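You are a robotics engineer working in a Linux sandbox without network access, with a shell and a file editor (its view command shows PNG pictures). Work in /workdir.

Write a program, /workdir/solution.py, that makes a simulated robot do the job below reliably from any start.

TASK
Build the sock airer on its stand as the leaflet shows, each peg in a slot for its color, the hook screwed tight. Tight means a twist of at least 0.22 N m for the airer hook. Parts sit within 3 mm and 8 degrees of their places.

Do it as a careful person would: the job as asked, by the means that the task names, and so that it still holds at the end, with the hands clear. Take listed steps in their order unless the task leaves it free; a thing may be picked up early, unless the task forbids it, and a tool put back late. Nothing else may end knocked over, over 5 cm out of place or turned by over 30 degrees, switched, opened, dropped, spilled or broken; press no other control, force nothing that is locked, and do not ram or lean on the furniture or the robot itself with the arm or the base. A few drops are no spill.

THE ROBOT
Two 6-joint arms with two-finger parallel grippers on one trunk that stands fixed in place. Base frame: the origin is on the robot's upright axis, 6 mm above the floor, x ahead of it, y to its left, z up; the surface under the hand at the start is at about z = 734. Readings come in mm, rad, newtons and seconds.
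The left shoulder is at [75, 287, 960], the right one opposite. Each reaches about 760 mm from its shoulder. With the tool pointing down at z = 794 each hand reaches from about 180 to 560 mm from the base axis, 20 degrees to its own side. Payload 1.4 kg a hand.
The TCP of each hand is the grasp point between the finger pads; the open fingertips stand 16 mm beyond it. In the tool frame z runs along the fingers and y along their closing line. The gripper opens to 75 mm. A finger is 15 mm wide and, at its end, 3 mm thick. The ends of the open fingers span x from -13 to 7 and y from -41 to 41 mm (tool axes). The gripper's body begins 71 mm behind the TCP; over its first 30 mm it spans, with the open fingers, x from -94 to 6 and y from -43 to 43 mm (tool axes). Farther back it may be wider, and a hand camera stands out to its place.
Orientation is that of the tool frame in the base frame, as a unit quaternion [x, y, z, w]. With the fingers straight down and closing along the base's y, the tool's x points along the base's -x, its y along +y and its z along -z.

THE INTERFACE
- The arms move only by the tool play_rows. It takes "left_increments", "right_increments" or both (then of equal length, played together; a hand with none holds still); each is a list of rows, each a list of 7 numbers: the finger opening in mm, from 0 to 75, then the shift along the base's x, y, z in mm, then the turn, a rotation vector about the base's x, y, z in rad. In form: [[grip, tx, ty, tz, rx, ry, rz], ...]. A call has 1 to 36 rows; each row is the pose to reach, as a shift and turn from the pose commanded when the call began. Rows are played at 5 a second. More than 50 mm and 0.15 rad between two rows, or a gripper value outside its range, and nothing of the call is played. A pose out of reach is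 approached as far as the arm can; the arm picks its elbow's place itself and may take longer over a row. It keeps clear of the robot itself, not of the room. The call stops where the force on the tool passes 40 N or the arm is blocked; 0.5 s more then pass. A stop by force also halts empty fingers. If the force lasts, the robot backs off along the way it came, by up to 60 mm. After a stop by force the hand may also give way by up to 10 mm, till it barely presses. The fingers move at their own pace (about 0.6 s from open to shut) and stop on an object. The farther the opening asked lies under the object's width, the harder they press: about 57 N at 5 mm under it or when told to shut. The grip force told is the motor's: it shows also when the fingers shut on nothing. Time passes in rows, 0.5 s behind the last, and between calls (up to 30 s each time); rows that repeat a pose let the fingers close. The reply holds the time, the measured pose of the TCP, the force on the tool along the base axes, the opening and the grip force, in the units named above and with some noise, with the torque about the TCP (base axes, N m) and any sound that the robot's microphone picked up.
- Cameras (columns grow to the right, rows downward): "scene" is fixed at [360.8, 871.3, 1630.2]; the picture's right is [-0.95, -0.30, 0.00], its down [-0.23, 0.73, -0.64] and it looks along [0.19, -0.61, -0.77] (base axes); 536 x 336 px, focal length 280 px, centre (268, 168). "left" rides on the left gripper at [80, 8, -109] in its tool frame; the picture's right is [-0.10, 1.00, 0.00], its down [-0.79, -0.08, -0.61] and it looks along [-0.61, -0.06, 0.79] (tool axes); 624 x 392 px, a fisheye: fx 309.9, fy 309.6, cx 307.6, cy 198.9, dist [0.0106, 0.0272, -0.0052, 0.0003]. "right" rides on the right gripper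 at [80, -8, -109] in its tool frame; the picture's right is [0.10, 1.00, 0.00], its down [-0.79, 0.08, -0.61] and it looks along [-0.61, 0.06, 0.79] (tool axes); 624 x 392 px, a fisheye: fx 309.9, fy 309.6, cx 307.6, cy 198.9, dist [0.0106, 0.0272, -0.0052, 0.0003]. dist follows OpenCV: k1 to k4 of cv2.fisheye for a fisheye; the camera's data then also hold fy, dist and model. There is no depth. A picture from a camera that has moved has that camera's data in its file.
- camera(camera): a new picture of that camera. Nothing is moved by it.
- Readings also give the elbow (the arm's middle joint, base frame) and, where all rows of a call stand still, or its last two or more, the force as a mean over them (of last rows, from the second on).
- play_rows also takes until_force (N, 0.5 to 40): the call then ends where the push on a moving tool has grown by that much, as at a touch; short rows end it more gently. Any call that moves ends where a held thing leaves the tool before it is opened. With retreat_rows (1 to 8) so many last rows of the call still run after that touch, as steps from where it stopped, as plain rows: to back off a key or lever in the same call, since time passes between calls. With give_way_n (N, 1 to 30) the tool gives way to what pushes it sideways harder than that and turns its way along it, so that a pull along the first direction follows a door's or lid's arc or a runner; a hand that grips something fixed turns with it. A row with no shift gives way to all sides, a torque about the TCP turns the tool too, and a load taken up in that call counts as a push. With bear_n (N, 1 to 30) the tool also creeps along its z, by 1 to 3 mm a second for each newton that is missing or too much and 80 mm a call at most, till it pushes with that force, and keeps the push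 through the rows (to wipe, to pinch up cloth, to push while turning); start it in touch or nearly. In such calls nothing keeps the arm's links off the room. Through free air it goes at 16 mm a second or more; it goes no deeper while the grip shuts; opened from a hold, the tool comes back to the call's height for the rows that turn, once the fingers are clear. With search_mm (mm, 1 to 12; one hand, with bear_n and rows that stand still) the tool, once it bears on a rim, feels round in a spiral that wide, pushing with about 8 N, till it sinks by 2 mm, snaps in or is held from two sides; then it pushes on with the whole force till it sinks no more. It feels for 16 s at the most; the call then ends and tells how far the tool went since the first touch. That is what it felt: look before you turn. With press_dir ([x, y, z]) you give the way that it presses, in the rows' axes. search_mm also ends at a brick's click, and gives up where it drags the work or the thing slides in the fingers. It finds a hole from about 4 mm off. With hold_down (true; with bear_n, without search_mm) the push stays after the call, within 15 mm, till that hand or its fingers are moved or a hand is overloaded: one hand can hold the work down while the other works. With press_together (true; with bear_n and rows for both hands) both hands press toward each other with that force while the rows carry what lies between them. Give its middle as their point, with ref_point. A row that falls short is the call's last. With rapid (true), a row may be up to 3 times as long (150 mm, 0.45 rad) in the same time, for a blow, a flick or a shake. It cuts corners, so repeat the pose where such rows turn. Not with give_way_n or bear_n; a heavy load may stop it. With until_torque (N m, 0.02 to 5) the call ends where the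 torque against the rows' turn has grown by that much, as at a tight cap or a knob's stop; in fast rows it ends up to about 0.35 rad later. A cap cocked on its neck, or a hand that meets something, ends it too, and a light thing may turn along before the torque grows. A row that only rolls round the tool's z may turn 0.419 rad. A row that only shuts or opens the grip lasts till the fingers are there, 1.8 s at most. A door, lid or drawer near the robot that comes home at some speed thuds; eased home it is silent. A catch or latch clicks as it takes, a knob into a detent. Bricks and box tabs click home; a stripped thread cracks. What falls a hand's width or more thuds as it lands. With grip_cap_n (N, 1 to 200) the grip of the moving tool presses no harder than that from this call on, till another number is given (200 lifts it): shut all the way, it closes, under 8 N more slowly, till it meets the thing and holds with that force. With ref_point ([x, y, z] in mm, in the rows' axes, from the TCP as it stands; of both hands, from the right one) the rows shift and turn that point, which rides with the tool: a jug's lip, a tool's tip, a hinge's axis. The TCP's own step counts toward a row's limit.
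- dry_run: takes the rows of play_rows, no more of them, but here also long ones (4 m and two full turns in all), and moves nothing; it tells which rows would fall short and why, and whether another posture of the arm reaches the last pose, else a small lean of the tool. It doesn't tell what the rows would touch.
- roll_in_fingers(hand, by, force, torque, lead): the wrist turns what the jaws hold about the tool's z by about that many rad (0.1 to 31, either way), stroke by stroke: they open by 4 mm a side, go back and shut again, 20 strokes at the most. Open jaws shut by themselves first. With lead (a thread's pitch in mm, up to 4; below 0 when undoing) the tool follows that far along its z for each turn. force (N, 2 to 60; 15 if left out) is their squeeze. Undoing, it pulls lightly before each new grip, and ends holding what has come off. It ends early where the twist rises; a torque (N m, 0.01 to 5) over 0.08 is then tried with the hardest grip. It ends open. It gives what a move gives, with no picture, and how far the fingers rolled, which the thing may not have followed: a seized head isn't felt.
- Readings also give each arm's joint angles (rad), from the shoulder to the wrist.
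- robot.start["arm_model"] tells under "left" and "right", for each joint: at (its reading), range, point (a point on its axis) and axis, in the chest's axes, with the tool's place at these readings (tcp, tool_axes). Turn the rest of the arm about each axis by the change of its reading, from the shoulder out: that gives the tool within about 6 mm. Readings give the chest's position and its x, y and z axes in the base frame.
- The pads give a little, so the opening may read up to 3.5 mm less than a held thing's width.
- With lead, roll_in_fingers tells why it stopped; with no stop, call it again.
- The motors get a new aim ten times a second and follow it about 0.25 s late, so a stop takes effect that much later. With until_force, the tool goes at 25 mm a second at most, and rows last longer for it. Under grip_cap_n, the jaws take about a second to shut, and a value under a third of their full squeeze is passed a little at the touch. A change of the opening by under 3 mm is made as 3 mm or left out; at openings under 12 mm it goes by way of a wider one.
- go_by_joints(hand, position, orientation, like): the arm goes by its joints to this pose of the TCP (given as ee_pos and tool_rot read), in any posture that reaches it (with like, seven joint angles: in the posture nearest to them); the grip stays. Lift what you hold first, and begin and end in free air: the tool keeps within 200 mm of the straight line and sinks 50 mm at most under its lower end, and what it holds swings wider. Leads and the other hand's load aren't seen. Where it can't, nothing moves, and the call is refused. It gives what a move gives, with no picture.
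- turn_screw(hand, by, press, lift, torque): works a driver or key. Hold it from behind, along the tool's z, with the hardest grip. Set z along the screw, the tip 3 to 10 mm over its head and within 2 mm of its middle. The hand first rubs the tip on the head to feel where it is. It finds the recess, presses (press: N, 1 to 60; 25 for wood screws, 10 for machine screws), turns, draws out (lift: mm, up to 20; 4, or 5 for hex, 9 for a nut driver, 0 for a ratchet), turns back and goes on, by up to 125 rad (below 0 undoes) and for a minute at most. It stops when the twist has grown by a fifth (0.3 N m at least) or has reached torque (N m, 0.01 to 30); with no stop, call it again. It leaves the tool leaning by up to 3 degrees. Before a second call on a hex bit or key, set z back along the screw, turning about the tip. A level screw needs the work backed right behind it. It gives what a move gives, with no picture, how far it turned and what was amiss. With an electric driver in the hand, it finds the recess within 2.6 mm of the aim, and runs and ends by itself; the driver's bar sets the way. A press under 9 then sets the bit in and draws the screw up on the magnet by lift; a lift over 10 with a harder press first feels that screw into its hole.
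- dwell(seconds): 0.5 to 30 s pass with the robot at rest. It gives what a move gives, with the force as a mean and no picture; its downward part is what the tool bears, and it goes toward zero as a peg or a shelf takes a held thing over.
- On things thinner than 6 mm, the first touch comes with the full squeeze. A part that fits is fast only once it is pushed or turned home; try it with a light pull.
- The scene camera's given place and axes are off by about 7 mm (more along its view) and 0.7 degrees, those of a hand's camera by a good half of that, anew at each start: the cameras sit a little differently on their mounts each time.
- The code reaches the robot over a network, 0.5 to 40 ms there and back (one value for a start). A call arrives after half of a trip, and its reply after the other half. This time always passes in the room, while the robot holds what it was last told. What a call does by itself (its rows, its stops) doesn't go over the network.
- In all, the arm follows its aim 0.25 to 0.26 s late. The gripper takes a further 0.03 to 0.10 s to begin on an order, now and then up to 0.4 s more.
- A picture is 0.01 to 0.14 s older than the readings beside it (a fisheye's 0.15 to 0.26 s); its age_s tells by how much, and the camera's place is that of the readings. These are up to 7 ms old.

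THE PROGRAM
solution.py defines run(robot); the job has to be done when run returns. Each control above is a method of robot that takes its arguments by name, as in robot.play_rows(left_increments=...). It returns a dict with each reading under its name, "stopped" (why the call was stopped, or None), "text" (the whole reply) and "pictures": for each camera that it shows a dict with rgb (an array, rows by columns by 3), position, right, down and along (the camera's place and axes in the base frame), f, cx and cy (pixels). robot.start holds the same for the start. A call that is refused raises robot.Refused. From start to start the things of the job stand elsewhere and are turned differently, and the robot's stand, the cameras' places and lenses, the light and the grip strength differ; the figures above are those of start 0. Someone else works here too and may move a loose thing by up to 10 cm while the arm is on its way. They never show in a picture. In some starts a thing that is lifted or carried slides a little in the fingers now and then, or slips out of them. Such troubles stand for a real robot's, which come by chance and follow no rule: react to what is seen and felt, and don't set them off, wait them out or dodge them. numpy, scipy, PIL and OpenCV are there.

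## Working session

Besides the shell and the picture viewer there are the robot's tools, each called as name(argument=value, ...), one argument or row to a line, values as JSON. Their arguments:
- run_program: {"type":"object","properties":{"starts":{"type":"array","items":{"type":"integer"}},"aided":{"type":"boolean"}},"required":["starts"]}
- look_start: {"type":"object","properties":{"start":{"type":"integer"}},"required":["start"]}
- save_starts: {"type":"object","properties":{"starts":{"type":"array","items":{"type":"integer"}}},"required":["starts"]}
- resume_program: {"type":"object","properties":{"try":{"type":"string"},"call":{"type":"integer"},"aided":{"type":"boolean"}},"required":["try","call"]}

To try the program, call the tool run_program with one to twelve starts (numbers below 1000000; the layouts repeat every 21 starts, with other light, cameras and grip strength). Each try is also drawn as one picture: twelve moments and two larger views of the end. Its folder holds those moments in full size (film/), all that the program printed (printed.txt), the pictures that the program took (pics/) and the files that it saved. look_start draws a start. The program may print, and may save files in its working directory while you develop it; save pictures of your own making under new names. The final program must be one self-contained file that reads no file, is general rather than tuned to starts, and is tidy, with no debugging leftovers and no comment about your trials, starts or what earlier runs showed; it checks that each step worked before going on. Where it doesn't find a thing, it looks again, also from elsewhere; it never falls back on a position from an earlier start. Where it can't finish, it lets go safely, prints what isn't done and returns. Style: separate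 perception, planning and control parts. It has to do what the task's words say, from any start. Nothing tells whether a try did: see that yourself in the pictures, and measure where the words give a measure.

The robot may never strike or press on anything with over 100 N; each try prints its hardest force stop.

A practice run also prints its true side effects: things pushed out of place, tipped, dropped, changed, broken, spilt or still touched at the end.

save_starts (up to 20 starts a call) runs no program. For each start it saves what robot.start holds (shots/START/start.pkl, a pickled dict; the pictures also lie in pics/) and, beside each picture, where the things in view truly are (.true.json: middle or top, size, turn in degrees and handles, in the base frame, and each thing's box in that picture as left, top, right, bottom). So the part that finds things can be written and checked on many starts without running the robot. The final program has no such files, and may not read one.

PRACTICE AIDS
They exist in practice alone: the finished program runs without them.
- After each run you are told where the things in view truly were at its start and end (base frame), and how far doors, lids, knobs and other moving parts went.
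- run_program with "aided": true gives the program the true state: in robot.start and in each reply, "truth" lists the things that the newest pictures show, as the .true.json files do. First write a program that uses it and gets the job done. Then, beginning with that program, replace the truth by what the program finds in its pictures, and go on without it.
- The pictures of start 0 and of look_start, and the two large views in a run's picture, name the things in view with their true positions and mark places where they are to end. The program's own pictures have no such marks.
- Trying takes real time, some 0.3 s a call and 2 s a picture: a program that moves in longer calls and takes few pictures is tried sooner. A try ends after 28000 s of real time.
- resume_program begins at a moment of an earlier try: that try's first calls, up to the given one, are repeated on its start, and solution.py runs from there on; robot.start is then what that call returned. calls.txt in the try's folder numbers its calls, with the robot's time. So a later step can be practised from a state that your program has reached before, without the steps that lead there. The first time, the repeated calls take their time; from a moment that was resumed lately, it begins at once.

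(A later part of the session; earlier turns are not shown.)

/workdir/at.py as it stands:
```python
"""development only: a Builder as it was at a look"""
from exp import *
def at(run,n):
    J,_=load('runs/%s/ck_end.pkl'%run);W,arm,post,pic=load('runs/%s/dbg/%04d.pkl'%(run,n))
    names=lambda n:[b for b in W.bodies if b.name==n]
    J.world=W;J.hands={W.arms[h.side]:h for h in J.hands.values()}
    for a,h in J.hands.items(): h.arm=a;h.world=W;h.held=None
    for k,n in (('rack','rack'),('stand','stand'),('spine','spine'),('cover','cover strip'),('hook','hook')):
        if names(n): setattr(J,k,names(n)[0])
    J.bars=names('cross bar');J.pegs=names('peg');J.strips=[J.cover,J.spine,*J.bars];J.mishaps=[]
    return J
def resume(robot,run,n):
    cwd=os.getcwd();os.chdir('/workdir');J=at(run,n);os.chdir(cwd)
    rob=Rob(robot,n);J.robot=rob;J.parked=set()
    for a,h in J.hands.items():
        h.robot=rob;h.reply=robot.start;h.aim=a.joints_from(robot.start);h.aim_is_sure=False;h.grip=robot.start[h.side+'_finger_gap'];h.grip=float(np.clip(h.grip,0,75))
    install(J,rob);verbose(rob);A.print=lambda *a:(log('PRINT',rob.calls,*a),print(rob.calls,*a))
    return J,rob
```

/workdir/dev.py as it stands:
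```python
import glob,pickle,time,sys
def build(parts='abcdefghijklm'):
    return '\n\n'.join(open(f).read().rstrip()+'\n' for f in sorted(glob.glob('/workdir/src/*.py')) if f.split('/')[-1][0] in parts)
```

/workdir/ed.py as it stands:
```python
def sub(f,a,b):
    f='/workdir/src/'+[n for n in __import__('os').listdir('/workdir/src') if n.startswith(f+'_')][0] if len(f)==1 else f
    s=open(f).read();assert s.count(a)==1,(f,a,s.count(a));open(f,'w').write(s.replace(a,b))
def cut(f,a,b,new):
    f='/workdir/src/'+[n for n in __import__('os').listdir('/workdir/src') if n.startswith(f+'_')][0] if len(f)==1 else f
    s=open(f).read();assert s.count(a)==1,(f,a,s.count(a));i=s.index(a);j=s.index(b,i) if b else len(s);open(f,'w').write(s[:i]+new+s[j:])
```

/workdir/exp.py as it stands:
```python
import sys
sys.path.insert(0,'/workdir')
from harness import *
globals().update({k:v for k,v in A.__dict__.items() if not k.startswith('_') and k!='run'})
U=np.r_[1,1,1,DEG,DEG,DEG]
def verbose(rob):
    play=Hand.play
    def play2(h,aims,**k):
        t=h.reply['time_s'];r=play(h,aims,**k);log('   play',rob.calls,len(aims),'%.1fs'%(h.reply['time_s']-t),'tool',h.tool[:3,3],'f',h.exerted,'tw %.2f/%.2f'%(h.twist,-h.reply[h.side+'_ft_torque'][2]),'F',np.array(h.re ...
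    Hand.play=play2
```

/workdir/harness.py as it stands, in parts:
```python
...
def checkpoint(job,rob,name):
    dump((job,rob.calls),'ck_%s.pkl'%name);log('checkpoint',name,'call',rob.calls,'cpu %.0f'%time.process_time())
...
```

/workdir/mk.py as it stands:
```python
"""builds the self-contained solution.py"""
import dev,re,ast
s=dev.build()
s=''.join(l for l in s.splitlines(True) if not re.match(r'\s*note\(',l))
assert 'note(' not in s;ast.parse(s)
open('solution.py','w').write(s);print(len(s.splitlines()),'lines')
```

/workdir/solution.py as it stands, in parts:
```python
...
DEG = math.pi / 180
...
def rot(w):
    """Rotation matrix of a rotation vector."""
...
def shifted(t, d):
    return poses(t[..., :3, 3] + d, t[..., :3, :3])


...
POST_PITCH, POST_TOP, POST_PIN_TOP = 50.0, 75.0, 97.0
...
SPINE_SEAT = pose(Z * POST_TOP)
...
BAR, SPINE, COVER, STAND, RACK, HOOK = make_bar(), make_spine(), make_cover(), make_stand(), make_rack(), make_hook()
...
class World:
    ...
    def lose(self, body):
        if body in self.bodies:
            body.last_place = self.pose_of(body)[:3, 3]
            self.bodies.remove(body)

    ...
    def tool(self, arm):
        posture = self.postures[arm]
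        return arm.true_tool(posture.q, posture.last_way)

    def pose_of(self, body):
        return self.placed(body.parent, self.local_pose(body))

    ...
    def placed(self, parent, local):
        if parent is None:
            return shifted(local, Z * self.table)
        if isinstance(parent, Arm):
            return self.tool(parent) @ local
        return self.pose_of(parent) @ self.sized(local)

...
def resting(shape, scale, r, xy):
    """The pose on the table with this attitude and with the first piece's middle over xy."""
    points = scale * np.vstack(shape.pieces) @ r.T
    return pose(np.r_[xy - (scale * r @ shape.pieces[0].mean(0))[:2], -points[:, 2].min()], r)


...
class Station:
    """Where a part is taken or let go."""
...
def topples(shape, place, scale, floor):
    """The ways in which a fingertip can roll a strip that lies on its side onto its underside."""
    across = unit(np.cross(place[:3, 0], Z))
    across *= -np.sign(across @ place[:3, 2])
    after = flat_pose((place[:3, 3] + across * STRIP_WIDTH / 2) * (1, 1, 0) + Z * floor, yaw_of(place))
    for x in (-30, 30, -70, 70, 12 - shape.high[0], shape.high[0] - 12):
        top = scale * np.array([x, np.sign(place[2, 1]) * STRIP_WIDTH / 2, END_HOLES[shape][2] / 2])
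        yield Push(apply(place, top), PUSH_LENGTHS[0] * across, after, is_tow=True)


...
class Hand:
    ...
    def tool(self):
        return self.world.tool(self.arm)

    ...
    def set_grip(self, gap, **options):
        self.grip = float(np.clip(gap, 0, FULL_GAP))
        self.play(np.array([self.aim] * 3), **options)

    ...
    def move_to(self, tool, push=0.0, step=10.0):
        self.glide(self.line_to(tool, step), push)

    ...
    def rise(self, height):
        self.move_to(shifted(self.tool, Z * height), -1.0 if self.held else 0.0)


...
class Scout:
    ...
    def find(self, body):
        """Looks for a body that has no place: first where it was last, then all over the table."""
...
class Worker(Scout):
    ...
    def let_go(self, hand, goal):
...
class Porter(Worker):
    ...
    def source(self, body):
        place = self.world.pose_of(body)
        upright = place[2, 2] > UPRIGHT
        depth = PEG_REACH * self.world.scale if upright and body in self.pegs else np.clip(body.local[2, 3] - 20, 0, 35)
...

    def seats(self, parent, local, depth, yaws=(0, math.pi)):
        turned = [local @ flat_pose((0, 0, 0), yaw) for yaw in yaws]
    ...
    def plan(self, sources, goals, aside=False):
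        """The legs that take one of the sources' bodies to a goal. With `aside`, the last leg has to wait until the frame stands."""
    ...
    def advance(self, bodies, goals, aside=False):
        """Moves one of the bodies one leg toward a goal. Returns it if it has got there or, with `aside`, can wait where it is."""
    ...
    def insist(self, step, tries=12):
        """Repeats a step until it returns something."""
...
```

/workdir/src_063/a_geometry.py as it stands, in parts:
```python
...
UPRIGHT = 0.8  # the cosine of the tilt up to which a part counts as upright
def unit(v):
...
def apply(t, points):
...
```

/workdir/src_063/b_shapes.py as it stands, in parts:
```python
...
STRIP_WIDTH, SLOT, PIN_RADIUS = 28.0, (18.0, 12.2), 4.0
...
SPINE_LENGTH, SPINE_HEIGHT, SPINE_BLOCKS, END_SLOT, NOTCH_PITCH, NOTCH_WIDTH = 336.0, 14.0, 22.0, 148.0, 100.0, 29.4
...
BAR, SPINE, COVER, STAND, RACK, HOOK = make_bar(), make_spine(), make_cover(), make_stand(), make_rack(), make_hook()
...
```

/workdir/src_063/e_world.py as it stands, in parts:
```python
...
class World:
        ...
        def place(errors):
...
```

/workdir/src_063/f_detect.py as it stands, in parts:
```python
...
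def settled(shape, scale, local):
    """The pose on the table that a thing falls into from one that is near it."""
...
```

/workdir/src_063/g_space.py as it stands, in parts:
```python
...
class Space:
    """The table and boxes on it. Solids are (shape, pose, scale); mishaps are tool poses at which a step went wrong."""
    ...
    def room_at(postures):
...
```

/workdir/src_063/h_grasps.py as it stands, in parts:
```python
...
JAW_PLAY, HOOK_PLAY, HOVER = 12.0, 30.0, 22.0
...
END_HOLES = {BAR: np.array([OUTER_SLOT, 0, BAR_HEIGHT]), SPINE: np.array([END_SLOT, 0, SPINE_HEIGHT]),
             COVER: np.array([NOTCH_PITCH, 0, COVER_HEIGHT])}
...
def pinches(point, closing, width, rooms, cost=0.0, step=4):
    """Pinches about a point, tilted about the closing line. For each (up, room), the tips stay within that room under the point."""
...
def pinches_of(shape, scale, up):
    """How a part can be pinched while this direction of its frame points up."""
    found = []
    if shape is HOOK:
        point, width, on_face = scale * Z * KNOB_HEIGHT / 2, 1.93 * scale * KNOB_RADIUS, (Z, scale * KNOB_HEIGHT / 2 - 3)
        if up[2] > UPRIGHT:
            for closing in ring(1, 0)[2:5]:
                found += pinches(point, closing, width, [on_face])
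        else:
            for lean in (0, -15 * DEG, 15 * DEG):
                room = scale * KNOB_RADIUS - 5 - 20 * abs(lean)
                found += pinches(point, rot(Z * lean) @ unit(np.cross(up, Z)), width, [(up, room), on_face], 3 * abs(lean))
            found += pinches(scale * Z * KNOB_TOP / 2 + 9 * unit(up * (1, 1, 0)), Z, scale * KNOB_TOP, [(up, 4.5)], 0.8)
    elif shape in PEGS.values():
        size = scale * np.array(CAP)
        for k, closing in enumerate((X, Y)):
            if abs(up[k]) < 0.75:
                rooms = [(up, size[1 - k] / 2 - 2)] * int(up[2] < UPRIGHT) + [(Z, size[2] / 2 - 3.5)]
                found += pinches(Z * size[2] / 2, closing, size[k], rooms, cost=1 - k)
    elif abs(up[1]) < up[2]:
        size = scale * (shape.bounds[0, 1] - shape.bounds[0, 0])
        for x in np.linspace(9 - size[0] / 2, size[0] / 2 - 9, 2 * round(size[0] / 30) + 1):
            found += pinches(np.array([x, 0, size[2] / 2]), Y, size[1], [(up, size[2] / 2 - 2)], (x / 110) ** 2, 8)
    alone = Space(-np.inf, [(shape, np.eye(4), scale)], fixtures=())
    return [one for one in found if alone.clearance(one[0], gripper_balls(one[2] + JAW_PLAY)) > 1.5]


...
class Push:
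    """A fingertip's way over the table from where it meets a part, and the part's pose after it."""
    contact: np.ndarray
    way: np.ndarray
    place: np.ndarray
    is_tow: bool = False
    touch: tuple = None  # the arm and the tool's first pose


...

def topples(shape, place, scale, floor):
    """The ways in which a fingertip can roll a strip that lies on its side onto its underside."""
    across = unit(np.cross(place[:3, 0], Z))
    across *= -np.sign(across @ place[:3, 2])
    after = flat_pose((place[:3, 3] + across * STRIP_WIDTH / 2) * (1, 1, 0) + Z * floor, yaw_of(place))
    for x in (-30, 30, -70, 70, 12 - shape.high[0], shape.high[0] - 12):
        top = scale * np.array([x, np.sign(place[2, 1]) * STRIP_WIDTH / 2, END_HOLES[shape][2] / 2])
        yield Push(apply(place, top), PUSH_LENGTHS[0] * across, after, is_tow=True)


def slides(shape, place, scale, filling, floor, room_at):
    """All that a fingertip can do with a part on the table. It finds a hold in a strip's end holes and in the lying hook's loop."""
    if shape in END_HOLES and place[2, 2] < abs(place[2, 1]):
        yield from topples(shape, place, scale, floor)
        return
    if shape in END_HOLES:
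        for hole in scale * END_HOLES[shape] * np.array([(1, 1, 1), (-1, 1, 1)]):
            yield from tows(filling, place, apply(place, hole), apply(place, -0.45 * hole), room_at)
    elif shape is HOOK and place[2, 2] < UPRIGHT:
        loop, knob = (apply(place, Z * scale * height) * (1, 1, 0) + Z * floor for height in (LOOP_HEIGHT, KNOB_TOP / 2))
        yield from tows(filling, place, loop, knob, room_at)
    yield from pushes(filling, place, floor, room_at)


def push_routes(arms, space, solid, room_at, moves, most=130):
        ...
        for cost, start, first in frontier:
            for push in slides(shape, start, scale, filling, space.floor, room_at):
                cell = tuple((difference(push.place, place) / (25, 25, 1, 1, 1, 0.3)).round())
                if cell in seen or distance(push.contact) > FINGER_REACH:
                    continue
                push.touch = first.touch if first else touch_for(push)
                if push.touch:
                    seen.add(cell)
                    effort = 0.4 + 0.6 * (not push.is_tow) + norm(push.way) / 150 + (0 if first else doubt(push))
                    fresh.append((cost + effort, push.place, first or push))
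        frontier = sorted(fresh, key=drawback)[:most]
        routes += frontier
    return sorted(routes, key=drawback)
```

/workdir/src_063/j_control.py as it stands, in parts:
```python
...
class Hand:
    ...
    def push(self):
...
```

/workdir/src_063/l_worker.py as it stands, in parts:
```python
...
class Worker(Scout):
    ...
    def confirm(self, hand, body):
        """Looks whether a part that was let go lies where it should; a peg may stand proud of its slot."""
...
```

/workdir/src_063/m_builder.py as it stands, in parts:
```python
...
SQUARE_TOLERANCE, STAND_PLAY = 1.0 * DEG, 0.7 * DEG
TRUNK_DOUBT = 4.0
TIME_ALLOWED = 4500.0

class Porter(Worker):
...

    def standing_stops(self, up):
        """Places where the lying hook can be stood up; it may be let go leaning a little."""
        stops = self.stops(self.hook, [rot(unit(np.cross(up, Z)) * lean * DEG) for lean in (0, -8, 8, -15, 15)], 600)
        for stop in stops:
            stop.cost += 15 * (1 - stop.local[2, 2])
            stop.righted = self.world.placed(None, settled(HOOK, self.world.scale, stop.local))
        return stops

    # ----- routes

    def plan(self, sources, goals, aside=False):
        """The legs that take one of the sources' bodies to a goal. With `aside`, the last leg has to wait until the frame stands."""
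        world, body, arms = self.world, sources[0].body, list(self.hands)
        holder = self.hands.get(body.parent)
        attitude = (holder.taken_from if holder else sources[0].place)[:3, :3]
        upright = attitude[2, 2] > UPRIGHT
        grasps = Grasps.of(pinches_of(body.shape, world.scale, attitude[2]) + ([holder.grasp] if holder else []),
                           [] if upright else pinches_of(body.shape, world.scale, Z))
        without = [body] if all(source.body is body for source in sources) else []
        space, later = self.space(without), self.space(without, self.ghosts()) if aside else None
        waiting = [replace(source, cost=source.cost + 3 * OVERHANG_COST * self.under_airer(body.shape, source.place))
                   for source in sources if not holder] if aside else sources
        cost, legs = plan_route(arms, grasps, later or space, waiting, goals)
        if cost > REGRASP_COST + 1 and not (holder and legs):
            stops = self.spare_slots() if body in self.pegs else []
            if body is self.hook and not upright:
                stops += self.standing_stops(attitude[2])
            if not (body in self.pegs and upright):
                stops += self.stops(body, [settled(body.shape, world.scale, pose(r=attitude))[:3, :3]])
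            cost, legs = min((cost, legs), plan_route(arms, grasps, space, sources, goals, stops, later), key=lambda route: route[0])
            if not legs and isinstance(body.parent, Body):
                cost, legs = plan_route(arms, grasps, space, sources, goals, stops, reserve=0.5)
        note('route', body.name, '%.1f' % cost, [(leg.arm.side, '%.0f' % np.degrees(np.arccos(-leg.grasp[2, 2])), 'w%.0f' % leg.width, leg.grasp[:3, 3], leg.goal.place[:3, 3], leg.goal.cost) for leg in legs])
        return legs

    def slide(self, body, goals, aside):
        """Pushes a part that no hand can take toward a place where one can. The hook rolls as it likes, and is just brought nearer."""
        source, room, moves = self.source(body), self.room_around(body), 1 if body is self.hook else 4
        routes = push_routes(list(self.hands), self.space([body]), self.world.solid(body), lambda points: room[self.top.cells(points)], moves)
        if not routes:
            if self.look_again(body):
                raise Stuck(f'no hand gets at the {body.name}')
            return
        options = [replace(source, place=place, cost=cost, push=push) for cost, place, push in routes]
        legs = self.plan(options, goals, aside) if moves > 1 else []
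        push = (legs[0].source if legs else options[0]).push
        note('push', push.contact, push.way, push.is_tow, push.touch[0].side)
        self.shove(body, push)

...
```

```bash
cd /workdir && python3 - <<'E'
from ed import *
sub('h',"""    is_tow: bool = False
""","""    is_tow: bool = False
    is_cramped: bool = False
""")
sub('h',"def topples(shape, place, scale, floor):","def topples(shape, place, scale, filling, floor, room_at):")
sub('h',"""    for x in (-30, 30, -70, 70, 12""","""    is_cramped = room_at(apply(after, filling) @ (1, 1j, 0)).min() < 6
    for x in (-30, 30, -70, 70, 12""")
sub('h',"PUSH_LENGTHS[0] * across, after, is_tow=True)","PUSH_LENGTHS[0] * across, after, is_tow=True, is_cramped=is_cramped)")
sub('h',"""        yield from topples(shape, place, scale, floor)
        return
    if shape in END_HOLES:""","""        yield from topples(shape, place, scale, filling, floor, room_at)
    elif shape in END_HOLES:""")
sub('h',"effort = 0.4 + 0.6 * (not push.is_tow) + norm","effort = 0.4 + 0.6 * (not push.is_tow) + 8 * push.is_cramped + norm")
sub('m',"""        options = [replace(source, place=place, cost=cost, push=push) for cost, place, push in routes]
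""","""        options = [replace(source, place=place, cost=cost, push=push) for cost, place, push in routes]
        options = [option for option in options if option.place[2, 2] > UPRIGHT] or options
""")
E
timeout 280 python3 t114.py | cut -c1-230; ls runs/065_start1066/dbg | tail -2; tail -4 runs/065_start1066/log.txt | cut -c1-200; grep -n "def let_go" -A22 src/l_worker.py
```

```text
side 1 pins toward [-0.9  0.3  0. ] middle [517.  113.  759.4] stand [586.2  52.6 745.9] [-85. -40.   0.] [85. 40. 97.]
route spine inf []
route spine 3.9 [('right', '48', 'w27', array([80.3,  0. , 16.8]), array([586.3,  52.6, 817.8]), 0.0)]
push [536.3  99.9 746. ] [-33.1  11.4   0. ] False left
   tool z [ 0.3 -0.1 -0.9] y [0.9 0.4 0.3] after [505.2 117.1 759.4] -109 clear 41.7
6s
route spine inf []
route spine 3.3 [('right', '48', 'w27', array([80.3,  0. , 16.8]), array([586.3,  52.6, 817.8]), 0.0)]
push [508.2 146.4 772.8] [ 33.1 -11.4  -0. ] True left
   tool z [ 0.3 -0.4 -0.9] y [ 0.4  0.9 -0.2] after [518.4 112.5 746. ] -109 clear 13.7
5s
route spine 2.0 [('right', '48', 'w27', array([80.3,  0. , 16.8]), array([586.3,  52.6, 817.8]), 0.0)]
took
side -1 pins toward [ 0.9 -0.3  0. ] middle [517.  113.  759.4] stand [586.2  52.6 745.9] [-85. -40.   0.] [85. 40. 97.]
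route spine inf []
route spine 2.6 [('right', '48', 'w27', array([80.3,  0. , 16.8]), array([586.3,  52.6, 817.8]), 0.0)]
push [511.4 145.3 772.8] [-33.1  11.4   0. ] True left
   tool z [ 0.2 -0.1 -1. ] y [0.3 0.9 0. ] after [482.5 124.9 746. ] -109 clear 51.6
5s
route spine 2.0 [('right', '48', 'w27', array([80.3,  0. , 16.8]), array([586.3,  52.6, 817.8]), 0.0)]
took
0241.jpg
0241.pkl
   play 240 4 1.3s tool [574.7 -96.2 861. ] f [-0.1  0.1 -0.1] tw -0.02/0.02 F [-1.   0.9 -0.3] gap 38.6  
  look 241 r  0.80 stand:70/0.89/35/0.80 d0.9
seat [-0.2 -0.1  0.3  0.1 -0.  -0.2]
checkpoint end call 241 cpu 124
193:    def let_go(self, hand, goal):
194-        world, body = self.world, hand.held
195-        local, hand.held = world.local_to(goal.parent, world.pose_of(body)), None
196-        if goal.turn:
197-            world.attach(body, goal.parent, flat_pose(goal.local[:3, 3], yaw_of(local)), ON_STUD)
198-        elif goal.parent:
199-            world.attach(body, goal.parent, goal.rest, SEATED if goal.depth else ON_TABLE)
200-        else:
201-            world.attach(body, None, settled(body.shape, world.scale, local), ON_TABLE if body in self.strips else ROLLED_ABOUT)
202-        hand.set_grip(hand.held_width + goal.play)
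203-        hand.rise(HOVER + 8)
204-        self.confirm(hand, body)
205-        if body is self.hook and not goal.parent:
206-            self.look_again(body)
207-
208-    def confirm(self, hand, body):
209-        """Looks whether a part that was let go lies where it should; a peg may stand proud of its slot."""
210-        def shows_in(views):
211-            return self.adopt_best(body, [(0, *place)], views) if slot is None else self.find_in_slot(body, place[0], slot, views)
212-
213-        world, point, place = self.world, self.world.pose_of(body)[:3, 3], (body.parent, body.local, body.sigma)
214-        slot = self.slot_of(body) if body in self.pegs and body.parent else None
215-        if body.root is self.stand:
```

```bash
cd /workdir && cat > side_test.py <<'E'
import sys
sys.path.insert(0,'/workdir')
from at import *
import traceback
def side_goals(J):
    W=J.world;mid=W.scale*(SPINE.low+SPINE.high)/2;goals=[]
    for roll,up,flip in itertools.product((62,70,78),(4,12,20,30),(0,math.pi)):
        t=resting(SPINE,W.scale,rot(Z*-109*DEG)@rot(X*roll*DEG)@rot(Z*flip),np.zeros(2));t=shifted(t,(np.array([522,111,0])-apply(t,mid))*(1,1,0)+Z*up)
        goals.append(Station(None,t,W.placed(None,t),cost=up/10+(78-roll)/5))
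    return goals
def run(robot):
    J,rob=resume(robot,'065_start1066',241);W=J.world
    try:
        goals=side_goals(J);let_go=J.let_go
        def let_go2(hand,goal):
            if goal not in goals: return let_go(hand,goal)
            body,hand.held=hand.held,None;W.lose(body);hand.set_grip(hand.held_width+20)
            hand.move_to(shifted(hand.tool,-50*hand.tool[:3,2]));hand.rise(40)
        J.let_go=let_go2
        J.insist(lambda:J.advance([J.spine],lambda:goals),4);del J.let_go
        log('LAID',rob.calls);J.find(J.spine);print('laid at',apply(W.pose_of(J.spine),W.scale*(SPINE.low+SPINE.high)/2),W.pose_of(J.spine)[:3,2])
        J.insist(lambda: J.advance([J.spine], lambda: J.seats(J.stand, SPINE_SEAT, POST_PIN_TOP - POST_TOP)),7);print('spine on')
    except Exception as e: log(traceback.format_exc());print('stuck',repr(e))
    finally: vars(J).pop('let_go',0);checkpoint(J,rob,'end')
E
python3 - <<'E' | cut -c1-300
from side_test import *
J=at('065_start1066',241);J.plan([J.source(J.spine)],side_goals(J))
E
cp side_test.py solution.py
```

```text
route spine 5.0 [('right', '48', 'w27', array([-80.3,   0. ,  16.8]), array([542.8, 103.8, 789.1]), 3.0)]
```

resume_program(
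  try="065_start1066",
  call=241,
)

```text
start 1066: the program ran to its end; ended at 1316 s after 292 calls; force stops 0; side effects: none; picture: runs/066_start1066/film.png
truly, at the start (base frame, mm): airer spine middle [576.0, 228.0, 768.0], turned 175.0 degrees; cross bar middle [632.0, 325.0, 751.0], turned -6.0 degrees; cross bar middle [596.0, 403.0, 751.0], turned -2.0 degrees; cross bar middle [624.0, 557.0, 751.0], turned -17.0 degrees; cover strip middle [643.0, -210.0, 751.0], turned -99.0 degrees; red hanging peg middle [546.0, -296.0, 787.0], turned -95.0 degrees; red hanging peg middle [455.0, -236.0, 787.0], turned -95.0 degrees; yellow hanging peg middle [412.0, -180.0, 787.0], turned -95.0 degrees; yellow hanging peg middle [402.0, -283.0, 787.0], turned -95.0 degrees; yellow hanging peg middle [445.0, -339.0, 787.0], turned -95.0 degrees; yellow hanging peg middle [507.0, -188.0, 787.0], turned -95.0 degrees; yellow hanging peg middle [498.0, -292.0, 787.0], turned -95.0 degrees; yellow hanging peg middle [541.0, -348.0, 787.0], turned -95.0 degrees; blue hanging peg middle [407.0, -231.0, 787.0], turned -95.0 degrees; blue hanging peg middle [397.0, -335.0, 787.0], turned -95.0 degrees; blue hanging peg middle [459.0, -184.0, 787.0], turned -95.0 degrees
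truly, at the end (base frame, mm): airer spine middle [441.0, 86.0, 759.0], turned 88.0 degrees; cross bar middle [632.0, 325.0, 751.0], turned -6.0 degrees; cross bar middle [596.0, 403.0, 751.0], turned -2.0 degrees; cross bar middle [624.0, 557.0, 751.0], turned -17.0 degrees; cover strip middle [586.0, -358.0, 751.0], turned -115.0 degrees; red hanging peg middle [546.0, -296.0, 787.0], turned -95.0 degrees; red hanging peg middle [455.0, -236.0, 787.0], turned -95.0 degrees; yellow hanging peg middle [412.0, -180.0, 787.0], turned -95.0 degrees; yellow hanging peg middle [402.0, -283.0, 787.0], turned -95.0 degrees; yellow hanging peg middle [445.0, -339.0, 787.0], turned -95.0 degrees; yellow hanging peg middle [507.0, -188.0, 787.0], turned -95.0 degrees; yellow hanging peg middle [498.0, -292.0, 787.0], turned -95.0 degrees; yellow hanging peg middle [541.0, -348.0, 787.0], turned -95.0 degrees; blue hanging peg middle [407.0, -231.0, 787.0], turned -95.0 degrees; blue hanging peg middle [397.0, -335.0, 787.0], turned -95.0 degrees; blue hanging peg middle [459.0, -184.0, 787.0], turned -95.0 degrees
laid at [457.   80.7 759.1] [-0.9  0.4 -0. ]
stuck Stuck('it takes too many moves')
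```

```bash
cd /workdir && cp sol_v064.py solution.py; R=$(ls -d runs/*_start1066* | tail -1); echo $R; grep -v "   play\|  look \|grip " $R/log.txt | cut -c1-200 | tail -40
```

```text
runs/066_start1066
again False
trace 1559 [490.9  69.4 766.3] 1411 [('0.71', array([499.4,  66.4, 764.6]), array([-0., -1., -0.])), ('0.71', array([499.4,  66.5, 764.7]), array([-0., -1., -0.])), ('0.71', array([499.4,  66.2, 764.4
route spine inf []
route spine 3.9 [('right', '48', 'w27', array([-80.3,   0. ,  16.8]), array([586.3,  52.6, 817.8]), 0.0)]
push [487.4  39.  774. ] [34.4 -6.5  0. ] True right
again False
trace 1338 [514.2  65.6 764.2] 1269 [('0.62', array([524.4,  67.4, 764.9]), array([ 0. ,  1. , -0.2])), ('0.62', array([524.3,  67.3, 764.9]), array([ 0. ,  1. , -0.2])), ('0.62', array([524.5,  67.8,
route spine inf []
route spine 4.2 [('right', '48', 'w27', array([80.3,  0. , 16.8]), array([586.3,  52.6, 817.8]), 0.0)]
push [523.   53.8 746. ] [-64.8  26.4   0. ] False left
again False
trace 1540 [431.   90.5 767.4] 1767 [('0.73', array([440. ,  88.6, 764.1]), array([ 0., -1.,  0.])), ('0.73', array([440. ,  88.6, 764. ]), array([ 0., -1.,  0.])), ('0.73', array([440. ,  88.7, 763.9
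route spine inf []
route spine 3.5 [('right', '48', 'w27', array([-80.3,   0. ,  16.8]), array([586.3,  52.6, 817.8]), 0.0)]
push [430.9  59.7 773.6] [34.9 -3.   0. ] True right
again False
trace 1500 [452.2  81.8 765.2] 1161 [('0.59', array([458.9,  88.4, 763.9]), array([-0.,  1., -0.])), ('0.59', array([458.9,  88.3, 764.1]), array([-0.,  1., -0.])), ('0.59', array([458.9,  88.5, 763.7
route spine inf []
route spine 2.8 [('right', '48', 'w27', array([80.3,  0. , 16.8]), array([586.3,  52.6, 817.8]), 0.0)]
push [450.4 116.8 772.9] [34.7  4.3 -0. ] True left
again False
trace 1541 [473.9  86.1 766.2] 1802 [('0.75', array([483.8,  87. , 764.1]), array([ 0. , -1. , -0.1])), ('0.75', array([483.8,  87. , 763.9]), array([ 0. , -1. , -0.1])), ('0.75', array([483.8,  87.3,
route spine inf []
route spine 3.2 [('right', '48', 'w27', array([-80.3,   0. ,  16.8]), array([586.3,  52.6, 817.8]), 0.0)]
push [474.8  59.5 773.3] [34.9 -2.5  0. ] True left
again False
trace 1456 [500.3  82.3 766.8] 1618 [('0.70', array([508.9,  89. , 763.6]), array([ 0. ,  1. , -0.2])), ('0.70', array([509. ,  89.1, 763.6]), array([ 0. ,  1. , -0.2])), ('0.70', array([508.9,  89.1,
route spine inf []
route spine 4.0 [('right', '48', 'w27', array([80.3,  0. , 16.8]), array([586.4,  52.6, 817.8]), 0.0)]
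push [509.2  82.9 746. ] [-34.5  -5.8   0. ] False left
again False
Traceback (most recent call last):
  File "solution.py", line 22, in run
    J.insist(lambda: J.advance([J.spine], lambda: J.seats(J.stand, SPINE_SEAT, POST_PIN_TOP - POST_TOP)),7);print('spine on')
    ~~~~~~~~^^^^^^^^^^^^^^^^^^^^^^^^^^^^^^^^^^^^^^^^^^^^^^^^^^^^^^^^^^^^^^^^^^^^^^^^^^^^^^^^^^^^^^^^^^^^^^^
  File "/workdir/src/m_builder.py", line 202, in insist
    raise Stuck(reason)
airer.Stuck: it takes too many moves

checkpoint end call 533 cpu 117
```

```bash
cd /workdir && python3 - <<'E'
from ed import *
sub('h',"STRIP_WIDTH / 2, END_HOLES[shape][2] / 2])","STRIP_WIDTH / 2, 2.0])")
sub('h','"""The ways in which a fingertip can roll a strip that lies on its side onto its underside."""','"""The ways in which a fingertip can roll a strip from its side onto its underside. It bears right over the edge to roll on."""')
E
sed -i 's/POST_PIN_TOP - POST_TOP)),7)/POST_PIN_TOP - POST_TOP)),3)/' side_test.py; cp side_test.py solution.py; grep -n "push \[\|LAID" -A9 runs/066_start1066/log.txt | grep "push \[\|play\|LAID" | cut -c1-170 | sed -n 8,26p; grep -n "def lower" -A22 src/j_control.py
```

```text
53-   play 285 28 13.2s tool [ 178.  -538.4 1023.8] f [-0.3 -0.2  1. ] tw 0.00/-0.00 F [ 0.5 -0.6 -0.9] gap 74.8  
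54-   play 286 27 34.8s tool [459.2  53.5 812.3] f [ 0.3 -0.4 -1. ] tw -0.02/0.02 F [-3.6  3.2 -0.5] gap 0.0  
56-   play 288 1 1.0s tool [460.4  50.5 805.7] f [-0.  -0.2 -1. ] tw -0.01/0.01 F [1.4 0.  1. ] gap 0.0  
57-   play 289 1 0.8s tool [457.5  49.5 797.6] f [-0.1 -0.2 -0.8] tw -0.03/0.03 F [ 3.2 -2.3 -0.3] gap 0.0  
58-   play 290 1 0.8s tool [456.7  49.6 792.1] f [ 0.2 -0.3 -1. ] tw -0.06/0.06 F [-3.8  2.4  0.1] gap 0.0  
59-   play 291 1 0.7s tool [456.5  49.6 790.5] f [ 0.6 -0.4 -1.8] tw -0.06/0.06 F [-0.4  0.3  2.3] gap 0.0  
60-   play 292 1 0.8s tool [456.1  49.4 789.3] f [ 0.7 -0.5 -2.3] tw 0.02/-0.02 F [-0.3  0.   3.7] gap 0.0  
61-   play 293 1 0.7s tool [456.2  49.6 789.3] f [ 0.9 -0.6 -3.2] tw -0.01/0.01 F [0.6 0.7 3.5] gap 0.0  
93:push [487.4  39.  774. ] [34.4 -6.5  0. ] True right
94-   play 321 9 9.1s tool [483.   33.5 814.5] f [-0.3 -0.3  0. ] tw 0.00/-0.00 F [-2.1 -0.4  0.4] gap 0.0  
96-   play 323 1 0.9s tool [481.3  34.9 805.9] f [ 0.3  0.2 -0.7] tw 0.04/-0.04 F [-2.8 -0.6 -0.3] gap 0.0  
97-   play 324 1 0.7s tool [482.4  35.6 800.7] f [ 0.6  0.6 -1.6] tw 0.04/-0.04 F [1.3 0.5 0.7] gap 0.0  
98-   play 325 1 0.7s tool [482.2  35.1 796.3] f [ 0.6  0.5 -1.8] tw 0.00/-0.00 F [2.3 0.8 0. ] gap 0.0  
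99-   play 326 1 0.8s tool [480.8  34.3 790.9] f [ 0.2 -0.1 -0.8] tw 0.01/-0.01 F [-3.6 -2.6  1. ] gap 0.0  
100-   play 327 1 0.7s tool [482.   35.3 790.8] f [ 1.   0.6 -2.2] tw 0.00/-0.00 F [-1.  -1.9  0.7] gap 0.0  
101-   play 328 1 0.7s tool [483.   37.2 790.9] f [ 1.1  0.7 -2.8] tw -0.07/0.07 F [-0.3 -0.7  1.1] gap 0.0  
102-   play 329 1 0.7s tool [483.4  36.7 789.6] f [ 1.   0.5 -3. ] tw -0.05/0.05 F [1.3 0.8 3.5] gap 0.0  
135:push [523.   53.8 746. ] [-64.8  26.4   0. ] False left
136-   play 358 13 11.9s tool [534.5  49.6 789.5] f [ 0.5  0.1 -0.9] tw -0.01/0.01 F [ 1.  -0.1  0.3] gap 0.0  
166:    def lower(self, tool, tip, guided, push, enough=0.0):
167-        """Goes down toward a pose until it stops, and returns the height left.
168-
169-        Until pins or a slot take over at the height `guided`, it steers the point `tip` of the tool frame.
170-        """
171-        patience = 0.6
172-        for _ in range(45):
173-            d = difference(tool @ pose(tip), self.tool @ pose(tip))
174-            height = -d[2]
175-            if height < enough and guided:
176-                break
177-            if self.push > 3.0 or height < 0:
178-                before = self.tool[2, 3]
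179-                self.nudge(np.r_[0, 0, min(0, (self.push - push) / VERTICAL_STIFFNESS), 0, 0, 0])
180-                if before - self.tool[2, 3] < 2 or height < 1.5:
181-                    break
182-            elif height > guided - 3:
183-                waiting = 0 < height - guided < 4 and guided and norm(d[:2]) + 50 * abs(d[5]) > patience
184-                patience += 0.07 * waiting
185-                down = 0.3 if waiting else np.clip((height - guided) / 2, 2.5, 8)
186-                self.nudge(difference(nudged(self.tool @ pose(tip), np.r_[0.6 * d[:2], -down, 0.5 * d[3:]]) @ pose(-tip), self.tool))
187-            else:
188-                self.nudge(np.r_[0, 0, -min(height + 4, 14), 0, 0, 0], 5)
```

resume_program(
  try="065_start1066",
  call=241,
)

```text
start 1066: the program ran to its end; ended at 873 s after 143 calls; force stops 0; side effects: none; picture: runs/067_start1066/film.png
truly, at the start (base frame, mm): airer spine middle [576.0, 228.0, 768.0], turned 175.0 degrees; cross bar middle [632.0, 325.0, 751.0], turned -6.0 degrees; cross bar middle [596.0, 403.0, 751.0], turned -2.0 degrees; cross bar middle [624.0, 557.0, 751.0], turned -17.0 degrees; cover strip middle [643.0, -210.0, 751.0], turned -99.0 degrees; red hanging peg middle [546.0, -296.0, 787.0], turned -95.0 degrees; red hanging peg middle [455.0, -236.0, 787.0], turned -95.0 degrees; yellow hanging peg middle [412.0, -180.0, 787.0], turned -95.0 degrees; yellow hanging peg middle [402.0, -283.0, 787.0], turned -95.0 degrees; yellow hanging peg middle [445.0, -339.0, 787.0], turned -95.0 degrees; yellow hanging peg middle [507.0, -188.0, 787.0], turned -95.0 degrees; yellow hanging peg middle [498.0, -292.0, 787.0], turned -95.0 degrees; yellow hanging peg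 middle [541.0, -348.0, 787.0], turned -95.0 degrees; blue hanging peg middle [407.0, -231.0, 787.0], turned -95.0 degrees; blue hanging peg middle [397.0, -335.0, 787.0], turned -95.0 degrees; blue hanging peg middle [459.0, -184.0, 787.0], turned -95.0 degrees
truly, at the end (base frame, mm): airer spine middle [457.0, 80.0, 759.0], turned 60.0 degrees; cross bar middle [632.0, 325.0, 751.0], turned -6.0 degrees; cross bar middle [596.0, 403.0, 751.0], turned -2.0 degrees; cross bar middle [624.0, 557.0, 751.0], turned -17.0 degrees; cover strip middle [586.0, -358.0, 751.0], turned -115.0 degrees; red hanging peg middle [546.0, -296.0, 787.0], turned -95.0 degrees; red hanging peg middle [455.0, -236.0, 787.0], turned -95.0 degrees; yellow hanging peg middle [412.0, -180.0, 787.0], turned -95.0 degrees; yellow hanging peg middle [402.0, -283.0, 787.0], turned -95.0 degrees; yellow hanging peg middle [445.0, -339.0, 787.0], turned -95.0 degrees; yellow hanging peg middle [507.0, -188.0, 787.0], turned -95.0 degrees; yellow hanging peg middle [498.0, -292.0, 787.0], turned -95.0 degrees; yellow hanging peg middle [541.0, -348.0, 787.0], turned -95.0 degrees; blue hanging peg middle [407.0, -231.0, 787.0], turned -95.0 degrees; blue hanging peg middle [397.0, -335.0, 787.0], turned -95.0 degrees; blue hanging peg middle [459.0, -184.0, 787.0], turned -95.0 degrees
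laid at [475.8  75.  760. ] [-0.9  0.5 -0. ]
stuck Stuck('it takes too many moves')
```

```bash
cd /workdir && cp sol_v064.py solution.py; R=$(ls -d runs/*_start1066* | tail -1); echo $R; grep -v "   play\|  look \|grip " $R/log.txt | cut -c1-130 | tail -24
```

```text
runs/067_start1066
trace 1217 [504.4  96.7 765.1] 1289 [('0.67', array([494.5,  61.1, 764.2]), array([ 0. , -1. , -0.1])), ('0.67', array([494.5,  61
route spine inf []
route spine 3.9 [('right', '48', 'w27', array([-80.3,   0. ,  16.8]), array([586.3,  52.6, 817.8]), 0.0)]
push [498.4  68.7 746. ] [-30.1  17.8   0. ] False right
again False
trace 1344 [472.2  84.9 763.4] 1257 [('0.65', array([476.7,  73.8, 763.7]), array([ 0., -1., -0.])), ('0.65', array([476.7,  73.8,
route spine inf []
route spine 2.9 [('right', '48', 'w27', array([-80.3,   0. ,  16.8]), array([586.3,  52.6, 817.8]), 0.0)]
push [457.4  49.9 773.4] [ 29.  -19.6   0. ] True left
again False
trace 1572 [487.7  65.1 767.2] 1365 [('0.69', array([496.7,  61.8, 764.8]), array([ 0. ,  1. , -0.2])), ('0.69', array([496.6,  61
route spine inf []
route spine 3.9 [('right', '48', 'w27', array([80.3,  0. , 16.8]), array([586.3,  52.6, 817.8]), 0.0)]
push [478.3  15.7 746. ] [-32.7  12.5   0. ] False right
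again False
Traceback (most recent call last):
  File "solution.py", line 22, in run
    J.insist(lambda: J.advance([J.spine], lambda: J.seats(J.stand, SPINE_SEAT, POST_PIN_TOP - POST_TOP)),3);print('spine on')
    ~~~~~~~~^^^^^^^^^^^^^^^^^^^^^^^^^^^^^^^^^^^^^^^^^^^^^^^^^^^^^^^^^^^^^^^^^^^^^^^^^^^^^^^^^^^^^^^^^^^^^^^
  File "/workdir/src/m_builder.py", line 202, in insist
    raise Stuck(reason)
airer.Stuck: it takes too many moves

checkpoint end call 384 cpu 56
```

```bash
cd /workdir && cp src_063/h_grasps.py src_063/m_builder.py src/ && python3 - <<'E'
from ed import *
sub('h',"""    alone = Space(-np.inf, [(shape, np.eye(4), scale)], fixtures=())""","""    elif shape is SPINE:
        side = np.copysign(1, up[1]) * Y
        for x in (-70, -28, 28, 70):
            point = scale * (np.array([x, 0, SPINE_BLOCKS / 2]) + side * STRIP_WIDTH / 2)
            found += pinches(point, Z, scale * SPINE_BLOCKS, [(side, 10)], abs(x) / 100, 16)
    alone = Space(-np.inf, [(shape, np.eye(4), scale)], fixtures=())""")
cut('m',"    def standing_stops(self, up):","    # ----- routes",'''    def standing_stops(self, body, up):
        """Places where a lying body can be stood up; it may be let go leaning."""
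        stops = self.stops(body, [rot(unit(np.cross(up, Z)) * lean * DEG) for lean in LEANS[body.shape]], 600)
        for stop in stops:
            stop.cost += 15 * (1 - stop.local[2, 2])
            stop.righted = self.world.placed(None, settled(body.shape, self.world.scale, stop.local))
            stop.play = stop.play if body is self.hook else JAW_PLAY / 2
        return stops

''')
sub('m',"""            if body is self.hook and not upright:
                stops += self.standing_stops(attitude[2])""","""            if body.shape in LEANS and not upright:
                stops += self.standing_stops(body, attitude[2])""")
sub('m',"TRUNK_DOUBT = 4.0\n","LEANS = {HOOK: (0, -8, 8, -15, 15), SPINE: (30, 35)}  # degrees, from which these fall onto their undersides\nTRUNK_DOUBT = 4.0\n")
sub('l',"""        hand.set_grip(hand.held_width + goal.play)
        hand.rise(HOVER + 8)
        self.confirm(hand, body)
""","""        hand.set_grip(hand.held_width + goal.play)
        if body is self.spine and goal.righted is not None:
            hand.move_to(shifted(hand.tool, -35 * unit(hand.tool[:3, 2] * (1, 1, 0))))  # one finger lies under it
        hand.rise(HOVER + 8)
        self.confirm(hand, body)
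""")
E
grep -n "def standing_stops" -A14 src/m_builder.py | tail -7; timeout 200 python3 t114.py | cut -c1-260; sed -n 1,60p src/l_worker.py | grep -n "def " ; grep -n "def take" -A42 src/l_worker.py
```

```text
92-
93-    # ----- routes
94-
95-    def plan(self, sources, goals, aside=False):
96-        """The legs that take one of the sources' bodies to a goal. With `aside`, the last leg has to wait until the frame stands."""
97-        world, body, arms = self.world, sources[0].body, list(self.hands)
98-        holder = self.hands.get(body.parent)
side 1 pins toward [-0.9  0.3  0. ] middle [517.  113.  759.4] stand [586.2  52.6 745.9] [-85. -40.   0.] [85. 40. 97.]
route spine 14.8 [('right', '90', 'w21', array([32.2, 18.2, 10.5]), array([ 488.1, -506.1,  753.7]), np.float64(4.229965581997758)), ('right', '48', 'w27', array([80.3,  0. , 16.8]), array([586.3,  52.6, 817.8]), 0.0)]
took
side -1 pins toward [ 0.9 -0.3  0. ] middle [517.  113.  759.4] stand [586.2  52.6 745.9] [-85. -40.   0.] [85. 40. 97.]
route spine 21.0 [('right', '90', 'w21', array([ 30.8, -19.7,  10.5]), array([ 504.7, -462.2,  759.4]), np.float32(1.5089781)), ('right', '90', 'w21', array([-25. , -20. ,  10.5]), array([ 490.4, -498.7,  753.7]), np.float64(4.236590995892412)), ('right', '48'
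took
19:    def __init__(self, robot):
23:    def is_home(self, peg):
26:    def looseness(self, body):
32:    def expect(self, hand, body, share=None):
41:    def check_grip(self, hand, toward=None):
59:    def shake_frame(self):
77:    def take(self, hand, leg):
78-        world, source = self.world, leg.source
79-        body = source.body
80-
81-        def target():
82-            return world.pose_of(body) @ leg.grasp
83-
84-        self.reach_round(hand, body, target, leg.width + source.play)
85-        hand.set_grip(leg.width - SQUEEZE)
86-        if abs(hand.gap - leg.width + 1) > 4:
87-            hand.set_grip(leg.width + source.play)
88-            hand.rise(HOVER + 8)
89-            world.lose(body)
90-            raise Trouble(f'the {body.name} is not between the fingers')
91-        off = difference(inv(hand.tool) @ target(), np.eye(4)) * (1, 0, 1, 0, 1, 0)
92-        world.attach(body, hand.arm, nudged(np.eye(4), off) @ inv(leg.grasp), np.zeros(6))
93-        hand.held, hand.held_width, hand.planned, hand.first_hold = body, hand.gap, leg.grasp, body.local
94-        self.pushes[body] = 0
95-        hand.rise(source.lift)
96-        self.check_grip(hand)
97-
98-    def look_past(self, hand, goal):
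99-        """Looks at a goal from both sides, where the held part hides less of it."""
100-        tool = self.over(hand, goal, goal.lift)
101-        for side in (1, -1):
102-            q = hand.arm.readings_for(shifted(tool, side * 50 * tool[:3, 1] + 10 * Z))
103-            if hand.arm.slack(q) > 0.03 and self.space().clearance(hand.arm.true_tool(q), self.balls(hand)) > 12:
104-                self.go(hand, q)
105-                self.check_grip(hand, goal.parent)
106-
107-    def over(self, hand, goal, height=0.0):
108-        """The tool's pose that holds its part so high over a goal."""
109-        return shifted(self.world.placed(goal.parent, goal.local), Z * height) @ hand.hold
110-
111-    def lower(self, hand, goal, push, enough=0.0):
112-        foot = apply(hand.held.local, Z * hand.held.shape.low[2] * self.world.scale)
113-        return hand.lower(self.over(hand, goal), foot, goal.depth, push, enough)
114-
115-    def put(self, hand, goal):
116-        body = hand.held
117-        finish = self.lay_down if not goal.parent else self.start_thread if goal.turn else self.plug_in if body in self.pegs else self.set_on_pins
118-        for attempt in range(4):
119-            if goal.parent and (attempt or body.shape in (SPINE, COVER)):
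```

```bash
cd /workdir && sed -i 's/POST_PIN_TOP - POST_TOP)),3)/POST_PIN_TOP - POST_TOP)),4)/' side_test.py; cp side_test.py solution.py; sed -n 119,148p src/l_worker.py
```

```text
            if goal.parent and (attempt or body.shape in (SPINE, COVER)):
                self.look_past(hand, goal)
            self.go(hand, hand.arm.readings_for(self.over(hand, goal, goal.lift)))
            self.check_grip(hand, goal.parent)
            hand.move_to(self.over(hand, goal, goal.depth + 10))
            if goal.parent:
                self.check_grip(hand, goal.parent)
                if all(other is body for other in hand.view.support):
                    raise Trouble(f'the place for the {body.name} is not in sight')
            if finish(hand, goal):
                return
            hand.press(0.0)
            hand.move_to(self.over(hand, goal, goal.lift), -1.0)
            self.shake_frame()
        raise Trouble(f'the {body.name} does not go into its place')

    def lay_down(self, hand, goal):
        self.lower(hand, goal, 3.0)
        hand.press(1.5)
        self.check_grip(hand)
        note('laid off', difference(self.world.pose_of(hand.held), goal.place) / np.r_[1, 1, 1, DEG, DEG, DEG])
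        return hand.tool[2, 3] < self.over(hand, goal, 6 if hand.held in self.strips else 12)[2, 3]

    def set_on_pins(self, hand, goal):
        left, before = self.lower(hand, goal, 6.0), np.inf
        while SEAT_TOLERANCE < left < before - 4:
            note('blocked %.1f' % left)
            self.check_grip(hand)
            hand.rub(self.over(hand, goal), 2.0, 5.0)
            hand.press(3.0)
```

resume_program(
  try="065_start1066",
  call=241,
)

```text
start 1066: the program ran to its end; ended at 669 s after 95 calls; force stops 0; side effects: none; picture: runs/068_start1066/film.png
truly, at the start (base frame, mm): airer spine middle [576.0, 228.0, 768.0], turned 175.0 degrees; cross bar middle [632.0, 325.0, 751.0], turned -6.0 degrees; cross bar middle [596.0, 403.0, 751.0], turned -2.0 degrees; cross bar middle [624.0, 557.0, 751.0], turned -17.0 degrees; cover strip middle [643.0, -210.0, 751.0], turned -99.0 degrees; red hanging peg middle [546.0, -296.0, 787.0], turned -95.0 degrees; red hanging peg middle [455.0, -236.0, 787.0], turned -95.0 degrees; yellow hanging peg middle [412.0, -180.0, 787.0], turned -95.0 degrees; yellow hanging peg middle [402.0, -283.0, 787.0], turned -95.0 degrees; yellow hanging peg middle [445.0, -339.0, 787.0], turned -95.0 degrees; yellow hanging peg middle [507.0, -188.0, 787.0], turned -95.0 degrees; yellow hanging peg middle [498.0, -292.0, 787.0], turned -95.0 degrees; yellow hanging peg middle [541.0, -348.0, 787.0], turned -95.0 degrees; blue hanging peg middle [407.0, -231.0, 787.0], turned -95.0 degrees; blue hanging peg middle [397.0, -335.0, 787.0], turned -95.0 degrees; blue hanging peg middle [459.0, -184.0, 787.0], turned -95.0 degrees
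truly, at the end (base frame, mm): airer spine middle [586.0, 52.0, 840.0], turned 85.0 degrees; cross bar middle [632.0, 325.0, 751.0], turned -6.0 degrees; cross bar middle [596.0, 403.0, 751.0], turned -2.0 degrees; cross bar middle [624.0, 557.0, 751.0], turned -17.0 degrees; cover strip middle [586.0, -358.0, 751.0], turned -115.0 degrees; red hanging peg middle [546.0, -296.0, 787.0], turned -95.0 degrees; red hanging peg middle [455.0, -236.0, 787.0], turned -95.0 degrees; yellow hanging peg middle [412.0, -180.0, 787.0], turned -95.0 degrees; yellow hanging peg middle [402.0, -283.0, 787.0], turned -95.0 degrees; yellow hanging peg middle [445.0, -339.0, 787.0], turned -95.0 degrees; yellow hanging peg middle [507.0, -188.0, 787.0], turned -95.0 degrees; yellow hanging peg middle [498.0, -292.0, 787.0], turned -95.0 degrees; yellow hanging peg middle [541.0, -348.0, 787.0], turned -95.0 degrees; blue hanging peg middle [407.0, -231.0, 787.0], turned -95.0 degrees; blue hanging peg middle [397.0, -335.0, 787.0], turned -95.0 degrees; blue hanging peg middle [459.0, -184.0, 787.0], turned -95.0 degrees
laid at [475.7  72.3 760.4] [-0.9  0.4 -0. ]
spine on
```

```bash
cd /workdir && cp sol_v064.py solution.py; R=$(ls -d runs/*_start1066* | tail -1); echo $R; sed -n '/LAID/,$p' $R/log.txt | grep -v "   play\|  look " | cut -c1-190 | tail -40
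```

```text
runs/068_start1066
LAID 264
trace 1281 [494.4  81.5 763.8] 1343 [('0.66', array([496.6,  63. , 765.5]), array([-0. , -1. , -0.1])), ('0.66', array([496.5,  63. , 765.6]), array([ 0. , -1. , -0.1])), ('0.66', array([496
route spine 13.1 [('right', '90', 'w21', array([-69. , -20. ,  10.5]), array([ 502.8, -503.6,  752.8]), np.float64(3.200035517707642)), ('right', '48', 'w27', array([-80.3,   0. ,  16.8]), a
    grip True 1.6 px [ 0.7  0.1  0.5  0.3  0.4 -0.3] 0.86
    grip True 1.1 px [ 1.4  0.  -0.2  0.4  0.6 -0.3] 0.92
    grip True 2.4 px [-0.3  0.1  1.6  0.2  0.  -0.1] 0.65
laid off [ 4.   2.4 -1.2  1.4 -0.7 -1.3]
seat [-5.5 -6.3  0.  -0.  -0.   1. ]
route spine 2.0 [('right', '48', 'w27', array([-80.3,   0. ,  16.8]), array([586.3,  52.6, 817.8]), 0.0)]
    grip True 5.7 px [ 2.1  0.  -0.4 -0.1  0.4  0.2] 0.89
    grip True 0.2 px [ 2.1  0.1 -0.5 -0.2  0.4  0.2] 0.84
    grip True 0.3 px [ 2.1  0.1 -0.4 -0.1  0.4  0.1] 0.85
    grip True 1.8 px [ 2.   0.1 -0.5 -0.   0.2  0.1] 0.84
    grip True 0.1 px [ 1.9  0.1 -0.6 -0.1  0.2  0.1] 0.86
left -1.6 off [-0.2 -0.8  2.   1.3  0.   0.3]
seat [-0.7 -0.5  0.5 -0.3  0.   0.1]
checkpoint end call 336 cpu 15
```

```bash
cd /workdir && python3 mk.py && cp solution.py sol_v069.py && mkdir -p src_069 && cp src/*.py src_069/ && diff sol_v064.py solution.py; python3 -c "import solution;print(solution.run)"; awk 'length>150' solution.py | wc -l
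```

```text
3278 lines
1555a1556,1560
>     elif shape is SPINE:
>         side = np.copysign(1, up[1]) * Y
>         for x in (-70, -28, 28, 70):
>             point = scale * (np.array([x, 0, SPINE_BLOCKS / 2]) + side * STRIP_WIDTH / 2)
>             found += pinches(point, Z, scale * SPINE_BLOCKS, [(side, 10)], abs(x) / 100, 16)
2719a2725,2726
>         if body is self.spine and goal.righted is not None:
>             hand.move_to(shifted(hand.tool, -35 * unit(hand.tool[:3, 2] * (1, 1, 0))))  # one finger lies under it
2878a2886
> LEANS = {HOOK: (0, -8, 8, -15, 15), SPINE: (30, 35)}  # degrees, from which these fall onto their undersides
2955,2957c2963,2965
<     def standing_stops(self, up):
<         """Places where the lying hook can be stood up; it may be let go leaning a little."""
<         stops = self.stops(self.hook, [rot(unit(np.cross(up, Z)) * lean * DEG) for lean in (0, -8, 8, -15, 15)], 600)
---
>     def standing_stops(self, body, up):
>         """Places where a lying body can be stood up; it may be let go leaning."""
>         stops = self.stops(body, [rot(unit(np.cross(up, Z)) * lean * DEG) for lean in LEANS[body.shape]], 600)
2960c2968,2969
<             stop.righted = self.world.placed(None, settled(HOOK, self.world.scale, stop.local))
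---
>             stop.righted = self.world.placed(None, settled(body.shape, self.world.scale, stop.local))
>             stop.play = stop.play if body is self.hook else JAW_PLAY / 2
2980,2981c2989,2990
<             if body is self.hook and not upright:
<                 stops += self.standing_stops(attitude[2])
---
>             if body.shape in LEANS and not upright:
>                 stops += self.standing_stops(body, attitude[2])
<function run at 0x7f80bb7e6480>
0
```

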